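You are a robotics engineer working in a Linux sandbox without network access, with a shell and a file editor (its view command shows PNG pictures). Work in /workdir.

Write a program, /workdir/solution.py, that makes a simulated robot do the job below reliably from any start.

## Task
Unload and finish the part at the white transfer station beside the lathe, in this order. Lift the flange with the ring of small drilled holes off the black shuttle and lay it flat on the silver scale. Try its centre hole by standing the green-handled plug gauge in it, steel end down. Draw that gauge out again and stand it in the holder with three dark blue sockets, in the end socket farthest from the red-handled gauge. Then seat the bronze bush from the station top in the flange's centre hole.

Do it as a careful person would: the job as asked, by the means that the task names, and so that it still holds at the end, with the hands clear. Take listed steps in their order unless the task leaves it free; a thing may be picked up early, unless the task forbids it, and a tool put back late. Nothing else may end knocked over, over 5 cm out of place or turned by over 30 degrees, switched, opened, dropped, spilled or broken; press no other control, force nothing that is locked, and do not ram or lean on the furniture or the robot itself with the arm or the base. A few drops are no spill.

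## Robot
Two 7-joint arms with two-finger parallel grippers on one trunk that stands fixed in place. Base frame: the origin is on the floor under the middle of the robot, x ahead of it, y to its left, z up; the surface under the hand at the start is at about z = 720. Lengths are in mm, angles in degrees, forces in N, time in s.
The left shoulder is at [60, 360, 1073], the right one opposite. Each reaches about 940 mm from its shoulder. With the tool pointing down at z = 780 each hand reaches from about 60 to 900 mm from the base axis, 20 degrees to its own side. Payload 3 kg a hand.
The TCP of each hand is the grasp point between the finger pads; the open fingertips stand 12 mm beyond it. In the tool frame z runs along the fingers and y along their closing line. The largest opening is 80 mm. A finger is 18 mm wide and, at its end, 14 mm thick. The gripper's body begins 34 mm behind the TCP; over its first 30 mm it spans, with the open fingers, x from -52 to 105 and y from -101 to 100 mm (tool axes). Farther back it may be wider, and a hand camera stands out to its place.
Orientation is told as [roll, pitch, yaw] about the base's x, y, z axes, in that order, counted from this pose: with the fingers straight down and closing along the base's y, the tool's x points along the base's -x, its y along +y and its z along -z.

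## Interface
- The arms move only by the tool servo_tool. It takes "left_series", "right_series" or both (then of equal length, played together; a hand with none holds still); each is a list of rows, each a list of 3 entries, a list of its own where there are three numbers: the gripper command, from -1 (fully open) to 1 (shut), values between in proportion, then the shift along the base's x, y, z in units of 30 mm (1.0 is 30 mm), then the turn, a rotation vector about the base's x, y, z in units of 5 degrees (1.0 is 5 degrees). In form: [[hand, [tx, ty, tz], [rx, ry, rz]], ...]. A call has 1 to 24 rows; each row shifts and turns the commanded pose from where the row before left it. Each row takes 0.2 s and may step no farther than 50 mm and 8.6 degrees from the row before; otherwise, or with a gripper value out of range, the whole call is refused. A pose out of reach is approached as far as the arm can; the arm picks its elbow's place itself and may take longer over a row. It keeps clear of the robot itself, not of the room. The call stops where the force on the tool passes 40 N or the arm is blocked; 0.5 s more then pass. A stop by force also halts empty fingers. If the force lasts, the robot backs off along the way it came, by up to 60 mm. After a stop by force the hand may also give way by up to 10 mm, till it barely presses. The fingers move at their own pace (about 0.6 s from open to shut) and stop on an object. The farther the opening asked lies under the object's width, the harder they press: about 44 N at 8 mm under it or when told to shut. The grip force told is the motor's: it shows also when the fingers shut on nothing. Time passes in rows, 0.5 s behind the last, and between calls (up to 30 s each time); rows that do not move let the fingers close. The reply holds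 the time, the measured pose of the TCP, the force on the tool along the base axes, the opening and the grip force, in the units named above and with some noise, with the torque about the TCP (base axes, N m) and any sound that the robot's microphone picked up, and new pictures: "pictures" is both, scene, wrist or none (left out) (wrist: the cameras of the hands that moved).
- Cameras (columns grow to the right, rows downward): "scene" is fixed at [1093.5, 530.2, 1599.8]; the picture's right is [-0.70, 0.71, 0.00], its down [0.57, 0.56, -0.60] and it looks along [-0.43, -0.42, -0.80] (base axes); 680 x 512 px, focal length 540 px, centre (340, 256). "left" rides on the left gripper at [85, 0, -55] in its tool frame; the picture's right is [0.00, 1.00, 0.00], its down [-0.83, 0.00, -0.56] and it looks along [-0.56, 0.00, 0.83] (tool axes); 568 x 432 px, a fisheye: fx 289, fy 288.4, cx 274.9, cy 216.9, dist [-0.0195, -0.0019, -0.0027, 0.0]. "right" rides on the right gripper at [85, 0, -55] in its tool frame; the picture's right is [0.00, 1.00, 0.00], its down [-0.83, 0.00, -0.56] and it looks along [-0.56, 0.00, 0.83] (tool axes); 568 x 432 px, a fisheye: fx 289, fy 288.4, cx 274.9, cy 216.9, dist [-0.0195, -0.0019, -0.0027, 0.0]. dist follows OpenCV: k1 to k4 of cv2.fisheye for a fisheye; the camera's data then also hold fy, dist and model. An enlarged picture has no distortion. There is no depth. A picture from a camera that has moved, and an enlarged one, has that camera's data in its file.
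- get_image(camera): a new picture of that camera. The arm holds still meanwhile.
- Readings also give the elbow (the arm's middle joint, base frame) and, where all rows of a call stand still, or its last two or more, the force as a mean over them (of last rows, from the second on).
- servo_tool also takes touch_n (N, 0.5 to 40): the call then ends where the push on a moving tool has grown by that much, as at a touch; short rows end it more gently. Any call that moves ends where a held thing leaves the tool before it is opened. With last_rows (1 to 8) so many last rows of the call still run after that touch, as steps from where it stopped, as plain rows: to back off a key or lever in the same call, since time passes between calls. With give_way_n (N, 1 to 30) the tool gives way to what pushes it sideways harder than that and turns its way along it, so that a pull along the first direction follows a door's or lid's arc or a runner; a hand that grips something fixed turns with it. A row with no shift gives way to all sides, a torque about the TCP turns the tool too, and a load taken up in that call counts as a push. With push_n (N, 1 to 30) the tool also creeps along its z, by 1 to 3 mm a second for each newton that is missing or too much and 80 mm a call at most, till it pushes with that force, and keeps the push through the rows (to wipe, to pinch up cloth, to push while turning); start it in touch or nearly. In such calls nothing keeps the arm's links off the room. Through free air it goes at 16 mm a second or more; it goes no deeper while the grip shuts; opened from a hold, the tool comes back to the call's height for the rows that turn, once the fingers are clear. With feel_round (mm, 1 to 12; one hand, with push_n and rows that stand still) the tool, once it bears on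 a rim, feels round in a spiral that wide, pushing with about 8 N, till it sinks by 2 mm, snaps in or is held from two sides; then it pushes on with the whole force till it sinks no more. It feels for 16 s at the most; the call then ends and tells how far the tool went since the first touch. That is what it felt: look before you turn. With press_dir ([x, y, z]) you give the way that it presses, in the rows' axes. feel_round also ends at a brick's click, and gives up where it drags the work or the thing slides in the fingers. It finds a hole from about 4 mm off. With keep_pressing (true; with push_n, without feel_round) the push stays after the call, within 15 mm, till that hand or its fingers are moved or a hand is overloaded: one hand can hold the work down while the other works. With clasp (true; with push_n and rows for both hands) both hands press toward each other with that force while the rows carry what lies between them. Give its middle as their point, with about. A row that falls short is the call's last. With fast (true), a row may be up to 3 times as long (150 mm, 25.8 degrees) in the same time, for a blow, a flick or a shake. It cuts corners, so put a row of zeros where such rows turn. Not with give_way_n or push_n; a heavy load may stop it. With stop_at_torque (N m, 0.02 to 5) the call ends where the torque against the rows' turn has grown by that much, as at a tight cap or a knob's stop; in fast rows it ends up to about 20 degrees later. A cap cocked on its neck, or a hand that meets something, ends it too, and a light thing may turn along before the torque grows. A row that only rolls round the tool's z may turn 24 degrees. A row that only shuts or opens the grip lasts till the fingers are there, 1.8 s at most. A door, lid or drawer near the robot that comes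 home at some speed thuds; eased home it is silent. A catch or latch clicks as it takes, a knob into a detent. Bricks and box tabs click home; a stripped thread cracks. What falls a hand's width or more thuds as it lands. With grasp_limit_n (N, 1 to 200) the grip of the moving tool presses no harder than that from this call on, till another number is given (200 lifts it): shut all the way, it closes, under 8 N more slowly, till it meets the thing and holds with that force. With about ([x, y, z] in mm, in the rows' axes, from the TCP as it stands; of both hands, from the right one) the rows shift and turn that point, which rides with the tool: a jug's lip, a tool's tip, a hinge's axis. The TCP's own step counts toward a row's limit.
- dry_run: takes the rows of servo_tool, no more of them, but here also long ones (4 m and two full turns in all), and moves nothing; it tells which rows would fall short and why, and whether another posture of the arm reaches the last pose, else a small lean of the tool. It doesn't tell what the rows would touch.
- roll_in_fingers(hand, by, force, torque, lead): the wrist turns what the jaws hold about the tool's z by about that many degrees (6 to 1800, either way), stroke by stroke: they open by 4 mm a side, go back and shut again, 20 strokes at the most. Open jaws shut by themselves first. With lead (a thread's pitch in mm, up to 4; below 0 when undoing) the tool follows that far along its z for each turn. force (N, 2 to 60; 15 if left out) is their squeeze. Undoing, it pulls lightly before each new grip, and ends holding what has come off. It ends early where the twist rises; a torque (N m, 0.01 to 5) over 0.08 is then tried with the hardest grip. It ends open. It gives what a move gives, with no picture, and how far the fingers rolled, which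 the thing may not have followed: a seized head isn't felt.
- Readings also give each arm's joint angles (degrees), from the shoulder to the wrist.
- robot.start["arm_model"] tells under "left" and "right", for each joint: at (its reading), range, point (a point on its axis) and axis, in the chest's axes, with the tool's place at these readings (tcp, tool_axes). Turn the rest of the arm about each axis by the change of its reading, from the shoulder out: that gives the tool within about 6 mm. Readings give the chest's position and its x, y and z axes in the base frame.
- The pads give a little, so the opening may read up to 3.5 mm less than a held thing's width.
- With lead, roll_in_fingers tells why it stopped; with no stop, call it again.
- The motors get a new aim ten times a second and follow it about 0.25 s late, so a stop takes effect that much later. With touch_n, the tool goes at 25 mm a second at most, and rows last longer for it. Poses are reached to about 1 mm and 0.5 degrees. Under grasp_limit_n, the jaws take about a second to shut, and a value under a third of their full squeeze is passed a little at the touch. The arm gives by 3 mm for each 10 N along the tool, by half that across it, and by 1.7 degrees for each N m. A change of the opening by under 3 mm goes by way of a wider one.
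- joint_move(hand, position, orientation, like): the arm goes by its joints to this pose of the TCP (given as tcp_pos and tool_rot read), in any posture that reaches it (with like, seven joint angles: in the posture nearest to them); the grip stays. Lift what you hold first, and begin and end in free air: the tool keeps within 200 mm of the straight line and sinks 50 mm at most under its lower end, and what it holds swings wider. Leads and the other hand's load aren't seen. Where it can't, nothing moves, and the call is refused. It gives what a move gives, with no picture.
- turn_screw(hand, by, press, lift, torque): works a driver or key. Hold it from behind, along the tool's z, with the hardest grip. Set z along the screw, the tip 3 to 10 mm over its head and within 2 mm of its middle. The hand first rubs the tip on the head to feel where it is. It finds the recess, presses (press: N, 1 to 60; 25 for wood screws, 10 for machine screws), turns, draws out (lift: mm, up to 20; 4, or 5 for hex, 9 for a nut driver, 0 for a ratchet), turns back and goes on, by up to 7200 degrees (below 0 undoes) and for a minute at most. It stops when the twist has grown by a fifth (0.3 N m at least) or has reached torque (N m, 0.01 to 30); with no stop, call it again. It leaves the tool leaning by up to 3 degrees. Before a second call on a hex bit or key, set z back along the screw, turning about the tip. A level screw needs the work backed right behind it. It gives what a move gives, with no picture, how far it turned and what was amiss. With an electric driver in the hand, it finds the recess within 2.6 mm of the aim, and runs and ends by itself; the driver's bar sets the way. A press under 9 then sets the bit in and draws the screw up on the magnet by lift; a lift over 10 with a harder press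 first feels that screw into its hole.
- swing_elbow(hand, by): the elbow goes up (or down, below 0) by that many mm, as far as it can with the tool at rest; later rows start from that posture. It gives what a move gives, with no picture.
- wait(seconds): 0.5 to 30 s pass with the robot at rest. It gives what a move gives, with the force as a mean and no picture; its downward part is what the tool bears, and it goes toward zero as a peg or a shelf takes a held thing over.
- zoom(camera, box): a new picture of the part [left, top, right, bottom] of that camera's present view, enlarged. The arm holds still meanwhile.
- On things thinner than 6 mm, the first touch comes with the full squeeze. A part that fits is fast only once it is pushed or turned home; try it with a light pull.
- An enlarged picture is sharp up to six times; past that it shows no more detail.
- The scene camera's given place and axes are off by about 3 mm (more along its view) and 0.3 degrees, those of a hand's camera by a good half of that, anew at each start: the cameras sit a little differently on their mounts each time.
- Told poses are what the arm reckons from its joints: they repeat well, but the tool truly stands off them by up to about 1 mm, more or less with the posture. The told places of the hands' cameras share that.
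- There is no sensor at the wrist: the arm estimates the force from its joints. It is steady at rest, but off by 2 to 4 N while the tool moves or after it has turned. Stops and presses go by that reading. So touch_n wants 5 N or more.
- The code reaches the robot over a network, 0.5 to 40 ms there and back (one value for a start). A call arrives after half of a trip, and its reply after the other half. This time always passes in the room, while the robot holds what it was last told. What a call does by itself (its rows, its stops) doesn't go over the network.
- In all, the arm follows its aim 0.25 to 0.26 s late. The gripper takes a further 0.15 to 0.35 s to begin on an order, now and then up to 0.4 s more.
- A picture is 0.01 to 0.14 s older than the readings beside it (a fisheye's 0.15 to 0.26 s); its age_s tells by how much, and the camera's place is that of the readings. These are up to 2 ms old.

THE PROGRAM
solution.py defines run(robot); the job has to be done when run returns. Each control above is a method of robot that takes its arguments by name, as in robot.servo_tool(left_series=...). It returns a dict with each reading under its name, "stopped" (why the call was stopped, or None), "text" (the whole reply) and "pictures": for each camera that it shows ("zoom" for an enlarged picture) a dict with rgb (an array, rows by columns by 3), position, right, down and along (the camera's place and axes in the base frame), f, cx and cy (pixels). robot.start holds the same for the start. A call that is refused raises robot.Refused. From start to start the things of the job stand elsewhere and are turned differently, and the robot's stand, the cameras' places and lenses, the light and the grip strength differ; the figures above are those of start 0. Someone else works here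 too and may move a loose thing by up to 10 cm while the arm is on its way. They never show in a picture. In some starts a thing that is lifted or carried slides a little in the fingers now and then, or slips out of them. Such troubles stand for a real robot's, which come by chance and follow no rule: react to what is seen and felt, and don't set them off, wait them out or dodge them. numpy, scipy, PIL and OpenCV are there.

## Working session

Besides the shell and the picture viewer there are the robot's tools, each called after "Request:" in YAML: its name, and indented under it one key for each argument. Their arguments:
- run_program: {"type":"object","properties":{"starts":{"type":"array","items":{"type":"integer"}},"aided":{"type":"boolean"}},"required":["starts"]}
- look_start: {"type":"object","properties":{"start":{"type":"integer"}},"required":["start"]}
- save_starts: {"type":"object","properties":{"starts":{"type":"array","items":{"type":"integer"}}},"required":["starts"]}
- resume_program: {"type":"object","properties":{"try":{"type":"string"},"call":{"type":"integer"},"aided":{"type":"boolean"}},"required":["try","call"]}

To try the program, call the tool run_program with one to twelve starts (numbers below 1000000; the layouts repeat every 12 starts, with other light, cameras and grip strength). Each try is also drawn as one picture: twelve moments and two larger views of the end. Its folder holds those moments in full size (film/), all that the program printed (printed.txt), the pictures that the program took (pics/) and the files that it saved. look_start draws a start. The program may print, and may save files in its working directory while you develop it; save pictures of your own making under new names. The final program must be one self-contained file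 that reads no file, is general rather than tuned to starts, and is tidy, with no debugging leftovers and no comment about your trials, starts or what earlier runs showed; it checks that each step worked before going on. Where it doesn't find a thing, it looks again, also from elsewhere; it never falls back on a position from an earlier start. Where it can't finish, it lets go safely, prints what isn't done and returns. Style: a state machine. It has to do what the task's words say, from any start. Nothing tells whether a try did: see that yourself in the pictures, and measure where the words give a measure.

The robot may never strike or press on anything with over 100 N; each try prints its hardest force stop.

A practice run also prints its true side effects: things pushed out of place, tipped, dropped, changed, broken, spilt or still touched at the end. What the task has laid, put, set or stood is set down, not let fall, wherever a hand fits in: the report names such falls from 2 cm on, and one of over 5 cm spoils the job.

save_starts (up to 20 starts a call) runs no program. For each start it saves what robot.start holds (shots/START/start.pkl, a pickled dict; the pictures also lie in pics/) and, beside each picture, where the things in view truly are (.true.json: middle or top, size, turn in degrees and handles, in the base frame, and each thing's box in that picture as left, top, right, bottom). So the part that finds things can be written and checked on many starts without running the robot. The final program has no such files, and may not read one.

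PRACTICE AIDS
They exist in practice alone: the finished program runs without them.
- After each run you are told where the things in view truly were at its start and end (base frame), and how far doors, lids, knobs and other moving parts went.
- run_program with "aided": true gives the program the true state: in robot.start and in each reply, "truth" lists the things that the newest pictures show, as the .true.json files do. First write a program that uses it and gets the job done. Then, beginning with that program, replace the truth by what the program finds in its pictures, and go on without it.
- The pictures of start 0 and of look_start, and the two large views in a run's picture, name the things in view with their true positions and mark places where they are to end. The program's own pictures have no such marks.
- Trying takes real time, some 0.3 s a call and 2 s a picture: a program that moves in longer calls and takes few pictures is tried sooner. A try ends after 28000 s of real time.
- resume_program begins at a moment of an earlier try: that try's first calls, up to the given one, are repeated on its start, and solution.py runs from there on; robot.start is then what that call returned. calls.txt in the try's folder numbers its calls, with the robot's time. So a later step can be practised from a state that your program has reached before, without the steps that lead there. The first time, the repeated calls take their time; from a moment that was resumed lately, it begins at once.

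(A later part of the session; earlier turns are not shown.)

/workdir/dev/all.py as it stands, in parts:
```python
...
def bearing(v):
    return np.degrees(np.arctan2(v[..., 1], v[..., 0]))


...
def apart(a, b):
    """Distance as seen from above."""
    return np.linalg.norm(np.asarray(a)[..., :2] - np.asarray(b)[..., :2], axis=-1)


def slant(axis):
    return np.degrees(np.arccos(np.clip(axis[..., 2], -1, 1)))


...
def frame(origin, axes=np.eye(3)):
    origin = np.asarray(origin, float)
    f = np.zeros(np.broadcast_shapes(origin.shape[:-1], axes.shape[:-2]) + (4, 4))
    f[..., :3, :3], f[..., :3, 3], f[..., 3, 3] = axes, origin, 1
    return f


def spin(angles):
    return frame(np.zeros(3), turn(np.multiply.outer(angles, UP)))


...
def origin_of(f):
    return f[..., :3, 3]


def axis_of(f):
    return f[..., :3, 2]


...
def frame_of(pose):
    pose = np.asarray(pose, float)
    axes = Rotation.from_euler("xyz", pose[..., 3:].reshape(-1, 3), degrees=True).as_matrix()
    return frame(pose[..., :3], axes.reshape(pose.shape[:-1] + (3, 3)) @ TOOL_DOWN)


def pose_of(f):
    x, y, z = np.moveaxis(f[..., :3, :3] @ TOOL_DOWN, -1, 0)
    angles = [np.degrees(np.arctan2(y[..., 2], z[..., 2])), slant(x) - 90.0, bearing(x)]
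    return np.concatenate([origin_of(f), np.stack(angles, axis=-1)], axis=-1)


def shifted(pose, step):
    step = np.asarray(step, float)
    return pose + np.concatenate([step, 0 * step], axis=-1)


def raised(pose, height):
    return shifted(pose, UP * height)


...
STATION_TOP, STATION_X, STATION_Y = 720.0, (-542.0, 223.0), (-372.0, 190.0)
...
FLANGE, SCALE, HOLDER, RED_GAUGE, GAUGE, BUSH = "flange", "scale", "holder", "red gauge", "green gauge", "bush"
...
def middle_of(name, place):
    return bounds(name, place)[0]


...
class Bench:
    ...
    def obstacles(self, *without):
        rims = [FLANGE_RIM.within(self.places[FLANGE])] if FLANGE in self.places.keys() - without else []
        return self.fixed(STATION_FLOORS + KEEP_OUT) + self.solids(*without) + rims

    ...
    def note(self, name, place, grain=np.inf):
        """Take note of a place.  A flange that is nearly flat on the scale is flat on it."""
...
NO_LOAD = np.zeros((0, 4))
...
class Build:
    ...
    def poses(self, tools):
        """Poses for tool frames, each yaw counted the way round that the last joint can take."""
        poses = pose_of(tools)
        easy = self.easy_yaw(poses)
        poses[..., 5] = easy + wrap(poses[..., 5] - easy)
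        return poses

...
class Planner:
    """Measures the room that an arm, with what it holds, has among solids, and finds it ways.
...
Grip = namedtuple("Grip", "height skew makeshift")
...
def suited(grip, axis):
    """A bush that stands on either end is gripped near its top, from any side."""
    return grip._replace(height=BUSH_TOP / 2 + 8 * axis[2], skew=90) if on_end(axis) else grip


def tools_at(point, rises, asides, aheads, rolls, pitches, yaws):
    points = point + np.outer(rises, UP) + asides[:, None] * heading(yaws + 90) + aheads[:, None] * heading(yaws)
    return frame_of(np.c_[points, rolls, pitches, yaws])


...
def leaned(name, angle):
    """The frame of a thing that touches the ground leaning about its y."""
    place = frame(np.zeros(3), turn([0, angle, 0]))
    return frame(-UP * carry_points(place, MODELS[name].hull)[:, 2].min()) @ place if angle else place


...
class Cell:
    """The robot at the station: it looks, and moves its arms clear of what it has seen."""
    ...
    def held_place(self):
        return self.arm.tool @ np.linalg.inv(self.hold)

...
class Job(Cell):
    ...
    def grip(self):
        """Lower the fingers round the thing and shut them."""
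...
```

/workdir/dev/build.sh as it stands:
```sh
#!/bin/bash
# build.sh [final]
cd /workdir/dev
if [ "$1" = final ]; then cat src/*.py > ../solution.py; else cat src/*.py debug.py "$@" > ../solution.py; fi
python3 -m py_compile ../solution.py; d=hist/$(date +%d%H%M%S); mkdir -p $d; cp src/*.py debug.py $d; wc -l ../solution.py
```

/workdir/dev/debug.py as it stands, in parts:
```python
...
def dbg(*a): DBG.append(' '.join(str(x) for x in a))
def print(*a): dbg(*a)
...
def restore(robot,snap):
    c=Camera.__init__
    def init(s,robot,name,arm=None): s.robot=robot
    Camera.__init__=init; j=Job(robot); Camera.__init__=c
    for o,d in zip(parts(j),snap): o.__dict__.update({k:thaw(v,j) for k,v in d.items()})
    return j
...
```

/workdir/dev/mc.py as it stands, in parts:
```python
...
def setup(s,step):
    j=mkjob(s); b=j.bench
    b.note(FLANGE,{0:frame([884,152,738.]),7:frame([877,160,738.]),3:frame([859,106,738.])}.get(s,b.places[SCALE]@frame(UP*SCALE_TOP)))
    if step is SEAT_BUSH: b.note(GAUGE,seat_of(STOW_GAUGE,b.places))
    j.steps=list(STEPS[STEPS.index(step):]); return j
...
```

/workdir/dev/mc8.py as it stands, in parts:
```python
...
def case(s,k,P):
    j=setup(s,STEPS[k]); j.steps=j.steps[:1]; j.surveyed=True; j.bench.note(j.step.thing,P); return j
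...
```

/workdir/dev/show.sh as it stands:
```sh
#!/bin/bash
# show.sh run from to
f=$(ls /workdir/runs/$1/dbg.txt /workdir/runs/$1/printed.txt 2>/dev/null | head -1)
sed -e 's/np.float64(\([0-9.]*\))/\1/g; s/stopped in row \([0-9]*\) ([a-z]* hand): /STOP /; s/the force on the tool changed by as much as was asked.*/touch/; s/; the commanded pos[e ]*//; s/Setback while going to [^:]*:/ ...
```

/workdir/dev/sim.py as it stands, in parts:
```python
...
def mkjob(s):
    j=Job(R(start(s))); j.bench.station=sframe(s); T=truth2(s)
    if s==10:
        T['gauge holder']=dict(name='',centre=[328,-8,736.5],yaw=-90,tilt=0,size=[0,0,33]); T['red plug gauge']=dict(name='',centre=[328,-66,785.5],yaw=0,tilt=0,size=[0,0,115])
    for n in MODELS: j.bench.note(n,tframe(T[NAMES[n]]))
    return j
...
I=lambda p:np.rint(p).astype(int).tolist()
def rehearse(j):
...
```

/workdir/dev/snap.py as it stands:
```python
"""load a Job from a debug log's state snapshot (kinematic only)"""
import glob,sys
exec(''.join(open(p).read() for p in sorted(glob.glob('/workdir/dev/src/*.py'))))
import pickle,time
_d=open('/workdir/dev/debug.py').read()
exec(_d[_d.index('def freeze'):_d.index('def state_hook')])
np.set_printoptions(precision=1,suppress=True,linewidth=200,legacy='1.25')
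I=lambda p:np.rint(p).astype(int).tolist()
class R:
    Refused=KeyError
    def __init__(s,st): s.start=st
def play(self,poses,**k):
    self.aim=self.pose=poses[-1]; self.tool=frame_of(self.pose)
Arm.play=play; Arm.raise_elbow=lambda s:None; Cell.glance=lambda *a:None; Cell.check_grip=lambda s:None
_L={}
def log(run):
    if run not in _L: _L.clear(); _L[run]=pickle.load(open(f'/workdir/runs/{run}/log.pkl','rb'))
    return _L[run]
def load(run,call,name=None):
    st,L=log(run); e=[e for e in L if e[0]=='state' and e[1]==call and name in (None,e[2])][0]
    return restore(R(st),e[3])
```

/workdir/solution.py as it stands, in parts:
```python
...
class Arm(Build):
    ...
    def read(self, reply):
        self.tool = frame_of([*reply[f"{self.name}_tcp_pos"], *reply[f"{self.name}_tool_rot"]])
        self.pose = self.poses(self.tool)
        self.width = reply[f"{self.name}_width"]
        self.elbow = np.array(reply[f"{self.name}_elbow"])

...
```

```bash
cd /workdir/dev; W=170 bash show.sh 064_start168 262 305 | grep -v "^ #[0-9]* [a-z]* \(touch\|grasp\)" | uniq | head -32; cat > t97.py <<'E'
from snap import *
st,L=log('064_start168'); e=[e for e in L if e[0]=='state' and e[2]=='locate'][-3]; j=restore(R(st),e[3]); S=np.linalg.inv(j.bench.station)
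P=S@j.bench.places[BUSH]; print(middle_of(BUSH,P),axis_of(P), 'holder',origin_of(S@j.bench.places[HOLDER]),'red',origin_of(S@j.bench.places[RED_GAUGE]))
E
python3 t97.py
```

```text
== #262 t=444 cpu=88 lower [bush -> flange] left at [694. 38.6 757.2 0.5 -27.9 -110. ] w 35.6
== #264 t=447 cpu=88 release [bush -> flange] left at [693.7 38.5 747. 0.5 -27.9 -110. ] w 35.6
 review #267: bush [690.8 36.6 734. ] tilt 0.0 g0.4
== #267 t=452 cpu=88 locate [bush -> flange] left at [693.7 38.9 791.9 0.5 -27.9 -110. ] w 51.5
 way left hold [0. 17. 20.] pick [691, 37, 737, 0, 20, 85] put [878, 145, 756, 0, 20, -190] flange -1 cost 44 of 11 (0.1s)
== #269 t=457 cpu=89 approach [bush -> flange] left at [691.1 36.7 975.6 -0.2 0. -110.4] w 51.5
 inspect #274 bush [694. 39.7 734. ] tilt 0.0 [0.95]
== #274 t=468 cpu=90 grip [bush -> flange] left at [691.4 36.1 782.5 0.1 20.1 85.5] w 51.5
== #279 t=478 cpu=90 lift [bush -> flange] left at [694.4 39.6 736.8 0.1 20.2 85.5] w 29.4
 hold #283 [0.1 0.7 17. -0. 20. 0. ] bush [694.6 40.1 749.3] tilt 0.3 [0.99, 0.99]
== #283 t=480 cpu=90 carry [bush -> flange] left at [693.9 40.3 752.3 0.2 20.2 85.5] w 29.4
 way left hold [0.7 17. 20. ] pick [694, 40, 753, 0, 20, 85] put [878, 144, 756, 0, 20, -190] flange -1 cost 20 of 1 (0.0s)
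 #284 left [656.4 48.2 815.9 -0.2 0.1 65.6] F [-1.2 0.3 -2. ] w 15.5 STOP the held thing left the toolis now the measured one 
SETBACK the bush is not in the fingers.
== #285 t=486 cpu=90 recover [bush -> flange] left at [655.9 47.7 815.1 -0.2 -0.2 65.6] w 0.0
== #287 t=492 cpu=90 locate [bush -> flange] left at [655.6 48.2 879.6 -0.2 -0.2 65.6] w 51.8
 review #292: bush [632.8 -97.5 736.5] tilt 85.0 g2.2
 way cost inf of 0 (0.0s)
SETBACK no hand can take the bush there.
== #303 t=524 cpu=112 recover [bush -> flange] right at [631.3 -96.8 975.4 0.1 -0.3 60. ] w 52.4
== #304 t=534 cpu=112 locate [bush -> flange] right at [631.3 -96.9 975.4 0.1 -0.3 59.9] w 52.4
 review #305: flange [881.4 146.5 754. ] tilt 0.0 g1.9
 review #305: bush [632.1 -97.5 736.2] tilt 83.3 g2.2
 way cost inf of 0 (0.0s)
SETBACK no hand can take the bush there.
[-461.9 -213.6   17.2] [0.1 1.  0.1] holder [-513.7 -155.9    0. ] red [-509.6 -213.3    8. ]
```

View /workdir/runs/064_start168/film.png

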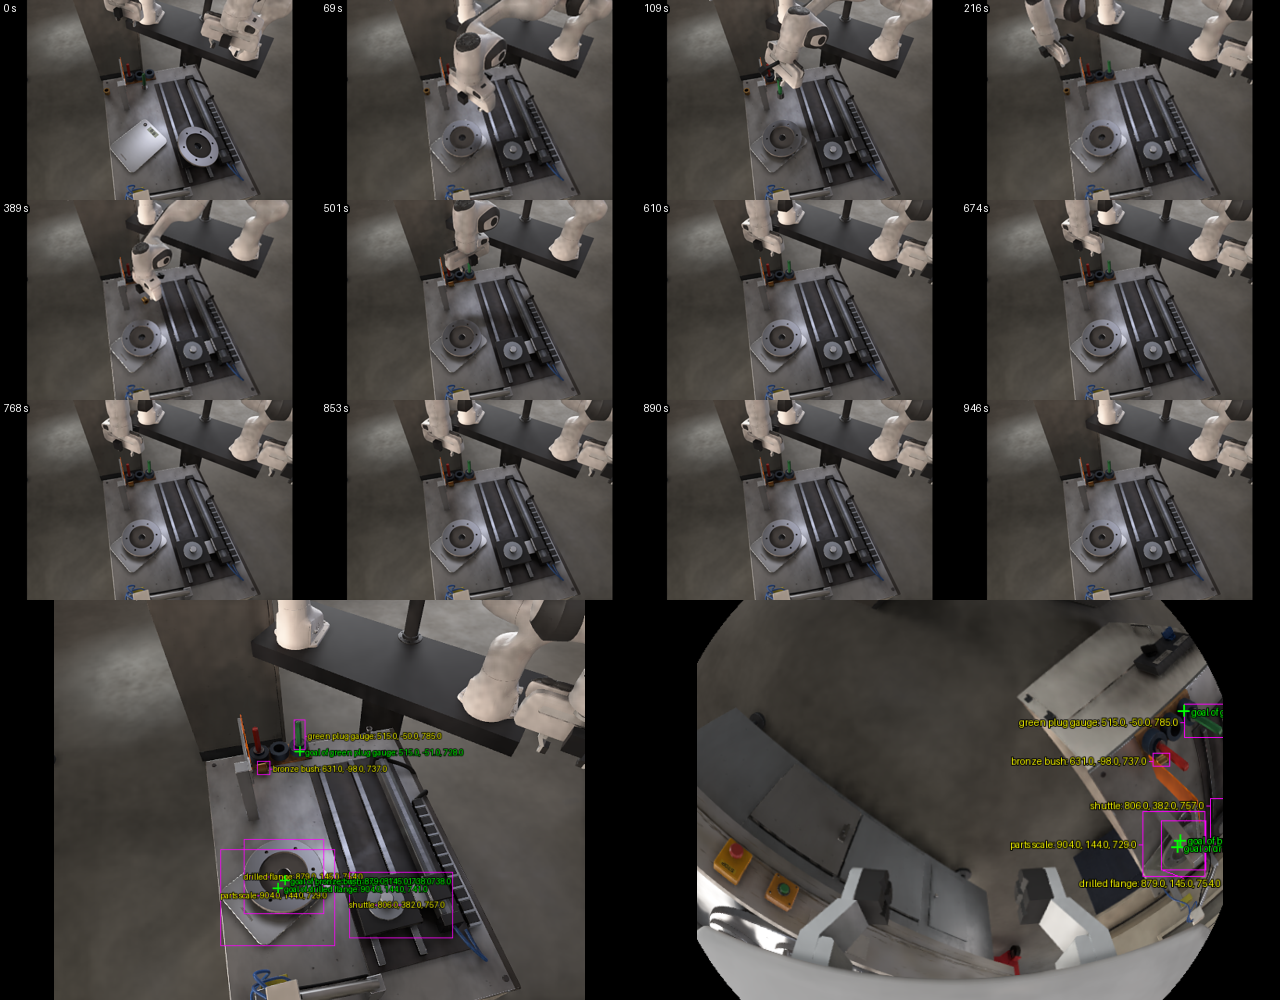

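```bash
cd /workdir/dev; cat > t98.py <<'E'
from sim import *
import sim; sim.VERB=False
t0=Cell.travel
def travel(s,arm,goal,short=0.0):
    P=[]; p0=arm.play; arm.play=lambda poses,**k:(P.extend(poses),p0(poses))[1]; a=arm.aim
    t0(s,arm,goal,short); del arm.play
    if s.held in (BUSH,GAUGE):
        F=np.linalg.inv(s.bench.station)@frame_of(np.array(P))@np.linalg.inv(s.hold); o=origin_of(F)
        edge=np.min([o[:,0]-STATION_X[0],o[:,1]-STATION_Y[0]],axis=0)
        OUT.append('%s %s p%d yaw %d>%d n%d z%d/%d e%d'%(s.held[:1],arm.name[0],round(pose_of(s.hold)[4]),a[5],goal[5],len(P),o[:,2].mean(),o[:,2].max(),edge.min()))
Cell.travel=travel
for s in range(12):
    OUT=[]; rehearse(mkjob(s)); print(s,' | '.join(OUT))
E
python3 t98.py; cat > t99.py <<'E'
from snap import *
for d in sorted(glob.glob('/workdir/runs/06[14]*/log.pkl')+glob.glob('/workdir/runs/05[138]*/log.pkl')):
    run=d.split('/')[-2]; st,L=log(run); S=[e for e in L if e[0]=='state']; out=[]
    for a,b in zip(S,S[1:]):
        th=a[3][0]['held']
        if th and b[2]=='recover' and not b[3][0]['held']:
            j=restore(R(st),b[3]); Si=np.linalg.inv(j.bench.station); P=Si@j.held_place()
            nxt=[e for e in S if e[1]>b[1] and e[2] in('grip','give_up')]; Q=nxt and nxt[0][3][1]['places'].get(th)
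            out.append('%s %s p%d %s -> %s'%(th[:1],a[2],pose_of(j.hold)[4],I(origin_of(P)),'?' if Q is None or not len(Q) else (I(apart(middle_of(th,Si@Q),origin_of(P))),I(slant(axis_of(Q))))))
    if out: print(run[9:],'; '.join(out).replace(',',''))
E
python3 t99.py
```

```text
0 g l p20 yaw 81>-200 n87 z145/173 e111 | g l p20 yaw -200>-95 n40 z105/113 e30 | b r p20 yaw -16>169 n92 z114/217 e-5 | b l p20 yaw 59>-190 n69 z79/136 e159
1 g r p20 yaw 1>-59 n38 z105/113 e26 | g r p20 yaw -69>20 n36 z104/113 e62 | b r p20 yaw 51>-69 n68 z110/173 e86
2 g r p20 yaw 6>-69 n39 z75/93 e92 | g r p20 yaw -69>20 n36 z104/113 e62 | b r p-20 yaw 212>110 n69 z108/173 e123
3 g l p20 yaw 10>-190 n44 z76/93 e28 | g l p20 yaw -200>-95 n40 z105/113 e30 | b r p28 yaw -23>80 n105 z101/216 e-44 | b l p20 yaw 80>-200 n70 z71/115 e133
4 g r p20 yaw 10>9 n36 z75/93 e94 | g r p20 yaw 9>10 n31 z103/113 e62 | b r p20 yaw 84>59 n50 z56/73 e121
5 g r p28 yaw 56>-119 n43 z89/93 e125 | g r p20 yaw -130>-39 n42 z77/93 e62 | b r p-20 yaw 87>29 n75 z157/227 e16
6 g l p20 yaw 24>-200 n47 z75/93 e74 | g l p20 yaw -190>-95 n43 z77/93 e62 | b l p-12 yaw -57>-100 n30 z16/16 e178 | b l p20 yaw 80>-190 n67 z70/119 e166
7 g l p20 yaw -6>-200 n51 z90/93 e22 | g l p20 yaw -200>-95 n45 z77/93 e62 | b l p20 yaw -145>-190 n71 z91/153 e21
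8 g r p20 yaw 3>-50 n39 z89/93 e59 | g r p20 yaw -50>20 n34 z104/113 e62 | b r p28 yaw -50>-70 n76 z123/167 e4
9 g l p20 yaw -3>-120 n40 z89/93 e74 | g l p20 yaw -130>-95 n33 z88/93 e62 | b l p-12 yaw -90>-30 n49 z59/80 e148
10 g l p20 yaw -51>-120 n35 z76/93 e62 | g l p20 yaw -120>-99 n35 z77/93 e30 | b r p28 yaw -76>-59 n45 z64/73 e17
11 g r p20 yaw 1>109 n40 z75/93 e68 | g r p20 yaw 119>120 n40 z77/93 e62 | b l p-20 yaw -259>-170 n79 z45/78 e-63 | b r p10 yaw 10>179 n50 z62/72 e106
113 g carry p27 [-283 -158 93] -> (76 95)
129 f carry p0 [-60 -81 101] -> (66 9); f lift p0 [-22 -132 55] -> (4 9)
131 f lift p0 [-78 -247 48] -> (18 0); f lift p0 [-80 -228 54] -> (1 0); g carry p20 [-291 -93 71] -> (145 95); g align p-88 [-288 -164 36] -> (57 92); g swing_up p15 [-224 -137 -21] -> (6 94); g carry p20 [-328 -115 72] -> (173 95)
148 f carry p0 [-59 -149 100] -> (35 13); f carry p0 [-111 -179 69] -> (41 8)
159 g carry p20 [-361 -53 69] -> (58 79); b carry p27 [-336 -106 113] -> (206 83); b carry p69 [-313 -147 120] -> (104 180); b carry p-40 [-292 -135 35] -> (22 85); b carry p19 [-252 -159 44] -> (71 84)
161 g lift p20 [-416 -115 54] -> (0 0)
164 f carry p-1 [-68 -233 127] -> (12 0)
165 b lift p-11 [-398 -161 16] -> (26 0); b align p0 [-148 -203 53] -> (10 56)
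167 g carry p20 [-344 -59 67] -> (51 92); g lift p-81 [-329 -81 54] -> (55 106); g carry p26 [-44 -269 68] -> (2 5)
168 b carry p-20 [-290 -185 17] -> (26 84); b carry p20 [-337 -128 79] -> (151 83)
171 g carry p20 [-361 -152 112] -> (20 94)
179 g carry p20 [-161 -185 81] -> (91 79); g carry p20 [-351 -106 72] -> (55 0)
```

```bash
cd /workdir/dev; python3 - <<'E'
import re,glob
for f in sorted(glob.glob('/workdir/runs/0[4-6]*/dbg.txt')):
    prev=None
    for l in open(f):
        if l.startswith('==') and ' grip ' in l: prev=None
        m=re.match(r'\s+hold #(\d+) \[([^\]]*)\] bush',l)
        if m:
            h=[float(x) for x in m[2].split()]
            if prev and 14<prev[2]<22 and 14<h[2]<22 and (abs(h[4]-prev[4])>4 or h[2]-prev[2]>1.8): print(f.split('/')[-2],m[1],prev,'->',h)
            prev=h
E
ls x*.py | tr '\n' ' '; head -c 1800 x9.py
```

```text
040_start68 240 [0.1, 0.2, 17.0, -0.0, 28.0, -0.0] -> [4.1, 0.4, 18.6, -0.1, 0.6, -0.0]
041_start83 223 [1.0, 0.9, 15.5, 0.2, -16.1, -0.1] -> [2.5, 2.1, 16.2, 0.1, -20.3, -0.0]
045_start87 281 [-1.1, -0.1, 17.0, 0.0, 0.0, 0.0] -> [0.7, 0.1, 18.9, 0.2, 0.5, 0.0]
045_start92 180 [0.7, -0.1, 17.0, -0.0, 28.0, -0.0] -> [4.3, -0.4, 20.0, 0.1, -0.1, 0.0]
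045_start95 213 [-0.3, -2.0, 16.0, 1.0, -15.6, -0.3] -> [-9.0, -1.8, 19.3, 0.0, -0.1, -0.2]
048_start101 197 [1.5, -0.3, 15.8, -0.2, -19.6, 0.1] -> [-2.5, -0.4, 18.8, 0.0, 0.9, 0.0]
048_start106 165 [-0.9, 0.2, 17.0, -0.0, 28.0, -0.0] -> [2.9, 0.2, 19.6, -0.1, -0.2, -0.0]
051_start116 221 [-0.7, -0.3, 17.0, -0.0, 28.0, -0.0] -> [3.1, -0.3, 19.6, -0.3, 0.1, -0.1]
053_start123 160 [-0.1, -0.1, 17.0, -0.0, 28.0, -0.0] -> [3.5, 0.0, 19.3, -0.0, 0.1, -0.0]
053_start123 204 [-0.4, -0.1, 17.0, 0.0, 20.0, 0.0] -> [3.4, -0.3, 19.9, 0.1, -0.1, 0.0]
053_start131 506 [1.1, -1.0, 16.1, 0.3, -20.0, -0.1] -> [-2.4, -1.5, 19.7, 0.1, 0.1, -0.1]
058_start149 178 [1.0, -0.6, 16.4, -0.2, -20.2, 0.1] -> [-2.2, -0.6, 19.5, 0.1, -0.1, 0.0]
058_start155 206 [1.2, 0.9, 17.0, 0.0, -20.0, 0.0] -> [-8.0, 0.9, 19.2, -0.1, -0.6, 0.0]
060_start150 211 [0.0, -0.5, 17.0, -0.0, 20.0, -0.0] -> [2.7, -0.1, 19.5, -0.0, -0.2, -0.0]
061_start165 199 [-0.8, 0.3, 17.0, -0.0, 10.0, -0.0] -> [4.6, -1.4, 19.6, 0.0, -0.0, 0.0]
062_start165 436 [-0.4, 0.0, 17.0, 0.0, 10.0, 0.0] -> [6.9, -0.9, 19.8, -0.1, -0.1, -0.0]
064_start178 163 [-1.1, 0.7, 18.0, 0.2, 27.5, 0.1] -> [2.3, 1.0, 19.8, 0.2, -0.3, 0.1]
064_start179 310 [1.7, -0.9, 15.8, -0.6, -19.9, 0.2] -> [-0.5, 0.2, 19.2, -0.3, -0.1, 0.1]
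x1.py x10.py x11.py x12.py x13.py x2.py x3.py x4.py x5.py x6.py x6show.py x7.py x8.py x9.py 
FORCE=8.0; PITCH=11.0; H=17
def EXPERIMENT(j):
    sf=Arm.set_fingers; a=j.arm
    Arm.set_fingers=lambda s,o,f=FULL_GRIP: sf(s,o,FORCE if o==0 else f)
    def T():
        j.robot.get_image(camera=a.name); return j.robot.T['bronze bush']
    try:
        j.grip(); j.lift()
        j.travel(a,np.array([470,0,880,0,0,50.])); j.travel(a,np.array([640,0,830,0,0,0.]))
        j.went(a.slide(np.array([640,0,742,0,0,0.])));  j.went(a.slide(np.array([640,0,737.5,0,20,0.]))); a.set_fingers(52)
        for k in range(10):
            a.slide(raised(a.aim,40)); c=T()['centre']; p=np.array([c[0],c[1],720+H,0,PITCH,0.]); a.settle(raised(p,40)); a.slide(p); a.set_fingers(0.0)
            j.went(a.slide(raised(p,55),pace=4)); j.went(a.slide(shifted(p,[0,150,130]),pace=15)); p[:2]=640,0;  j.went(a.slide(raised(p,55),pace=15))
            j.went(a.slide(raised(p,8))); t=T(); say(k,t['centre']-a.pose[:3],t['tilt'],a.width)
            j.went(a.slide(raised(p,0.5))); a.set_fingers(52)
    except Setback as e: say(e,j.arm.pose)
    j.robot.wait(seconds=2); j.robot.get_image(camera=j.arm.name); j.robot.get_image(camera='scene'); t=j.robot.T['bronze bush']; say(t['centre'],t['tilt'])
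```

```bash
cd /workdir/dev; cat > t100.py <<'E'
from mc8 import *
import snap
def best(j,arm,pmax,mode,opening=52,N=6000):
    o=j.options; place=j.bench.places[BUSH]; axis=axis_of(place); grip=suited(Grip(14,90,True),axis); point=origin_of(place)+grip.height*axis
    planner=Planner(arm,j.bench.obstacles(BUSH),opening,NO_LOAD,True); random=np.random.default_rng(0); out=(-99,None)
    for yaw in bearing(axis),bearing(-axis):
        middle=np.array([3.7,0,0,0,0,yaw]); spread=np.array([4,6,6,26,pmax,90]); trials=random.uniform(-1,1,(N,6))
        for _ in range(10):
            tools=tools_at(point,*(middle+spread*trials).T); poses=arm.poses(tools)
            ways={'up':[raised(poses,h) for h in (0,18,37,55)],'low':[raised(poses,h) for h in (0,16,32)],'axis':[poses,raised(poses,10)]+[shifted(poses,-h*axis_of(tools)) for h in (20,40)]}[mode]
            room=np.min([planner.room(p) for p in ways],axis=0); order=np.argsort(-room); b=trials[order[:20]]
            trials=np.vstack([b,random.normal(b.repeat(20,axis=0),3/spread).clip(-1,1)])
        if room[order[0]]>out[0]: out=room[order[0]],poses[order[0]]
    return out
C=[('168',None)]+[(f,i) for f,ids in (('falls2',(57,95,9)),('moves',(34,86)),('falls',(157,208))) for i in ids]
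for f,i in C:
    if i is None:
        j=setup(0,STEPS[3]); j.bench.note(BUSH,j.bench.station@frame([-463,-227.5,0])@spin(84)@leaned(BUSH,83))
    else: j=case(*pickle.load(open(f+'.pkl','rb'))[i])
    r=[max((best(j,a,*k) for a in j.arms),key=lambda x:x[0]) for k in ((46,'up'),(69,'up'),(69,'low'),(69,'axis'))]
    print(f,i,I(middle_of(BUSH,np.linalg.inv(j.bench.station)@j.bench.places[BUSH])),[(I(x[0]),I(x[1][3:])) for x in r],flush=True)
E
python3 t100.py | tr -d ,
```

```text
168 None [-460 -213 17] [(-2 [-26 -26 -54]) (-2 [-26 -25 -54]) (-2 [26 19 123]) (-2 [26 19 124])]
falls2 57 [-414 -252 16] [(-5 [18 -28 184]) (-5 [17 -26 188]) (-4 [19 -29 182]) (-3 [-26 55 -112])]
falls2 95 [-212 -332 14] [(1 [-18 -34 -2]) (1 [-19 -34 -1]) (1 [-19 -34 -1]) (-1 [-26 46 89])]
falls2 9 [-211 -328 16] [(-13 [-26 35 98]) (-13 [-26 35 98]) (-13 [-5 -39 -14]) (-13 [-26 35 97])]
moves 34 [-415 -229 14] [(0 [-26 -9 -80]) (2 [5 61 77]) (3 [6 61 77]) (5 [10 58 81])]
moves 86 [-359 -265 14] [(-6 [-13 -35 23]) (-5 [-21 67 -98]) (-5 [25 -2 223]) (-5 [-21 67 -98])]
falls 157 [-204 -275 16] [(1 [-25 -20 141]) (1 [-25 -19 142]) (1 [-24 -20 141]) (1 [-25 -21 140])]
falls 208 [-373 -252 16] [(-4 [-14 -32 -81]) (-4 [-5 -33 -86]) (0 [9 42 100]) (-1 [26 53 -87])]
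```

```bash
cd /workdir && bash dev/build.sh final && wc -l solution.py && awk 'length>120' solution.py | wc -l && python3 -c "import ast;ast.parse(open('solution.py').read())" && grep -n "open(\|pickle\|dbg\|debug" solution.py | head; ls runs | tail -5
```

```text
2199 ../solution.py
2199 solution.py
0
064_start175
064_start176
064_start177
064_start178
064_start179
```

```bash
cd /workdir && wc -l solution.py dev/src/* && sed -n 1,60p solution.py && grep -n "print(" solution.py
```

```text
  2199 solution.py
   176 dev/src/10_geometry.py
   254 dev/src/20_vision.py
   159 dev/src/30_models.py
   292 dev/src/40_bench.py
   216 dev/src/50_planning.py
   141 dev/src/60_robot.py
   362 dev/src/70_handling.py
   599 dev/src/80_job.py
  4398 total
"""Lay the flange on the scale, try its bore with the green gauge, stow the gauge, seat the bush.

Lengths are in mm, angles in degrees, forces in N.  A pose is [x, y, z, roll, pitch, yaw]
of a TCP in the base frame; a frame is a 4 x 4 matrix.
"""
import contextlib
import copy
import itertools
from collections import Counter, namedtuple

import cv2
import numpy as np
from scipy.spatial.transform import Rotation

UP = np.array([0.0, 0.0, 1.0])
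TOOL_DOWN = np.diag([-1.0, 1.0, -1.0])


# ---------------------------------------------------------------- geometry

def unit(v):
    return v / (np.linalg.norm(v, axis=-1, keepdims=True) + 1e-12)


def dot(a, b):
    return np.sum(a * b, axis=-1)


def wrap(angle, period=360.0):
    return (angle + period / 2) % period - period / 2


def bearing(v):
    return np.degrees(np.arctan2(v[..., 1], v[..., 0]))


def heading(angle):
    a = np.radians(angle)
    return np.stack([np.cos(a), np.sin(a), 0 * a], axis=-1)


def apart(a, b):
    """Distance as seen from above."""
    return np.linalg.norm(np.asarray(a)[..., :2] - np.asarray(b)[..., :2], axis=-1)


def slant(axis):
    return np.degrees(np.arccos(np.clip(axis[..., 2], -1, 1)))


def turn(vector):
    return Rotation.from_rotvec(vector, degrees=True).as_matrix()


def swing(a, b):
    """The smallest rotation that takes direction a to direction b."""
    return Rotation.align_vectors([b], [a])[0].as_matrix()


def frame(origin, axes=np.eye(3)):
1822:                print(f"Setback while going to {self.step.words}: {setback}.")
1924:            print("The station was not found.")
2150:        print(f"Done: {step.words}.")
2177:        print("The job is done.")
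2195:        print("Not done: " + "; ".join(step.words for step in self.steps) + ".")
```

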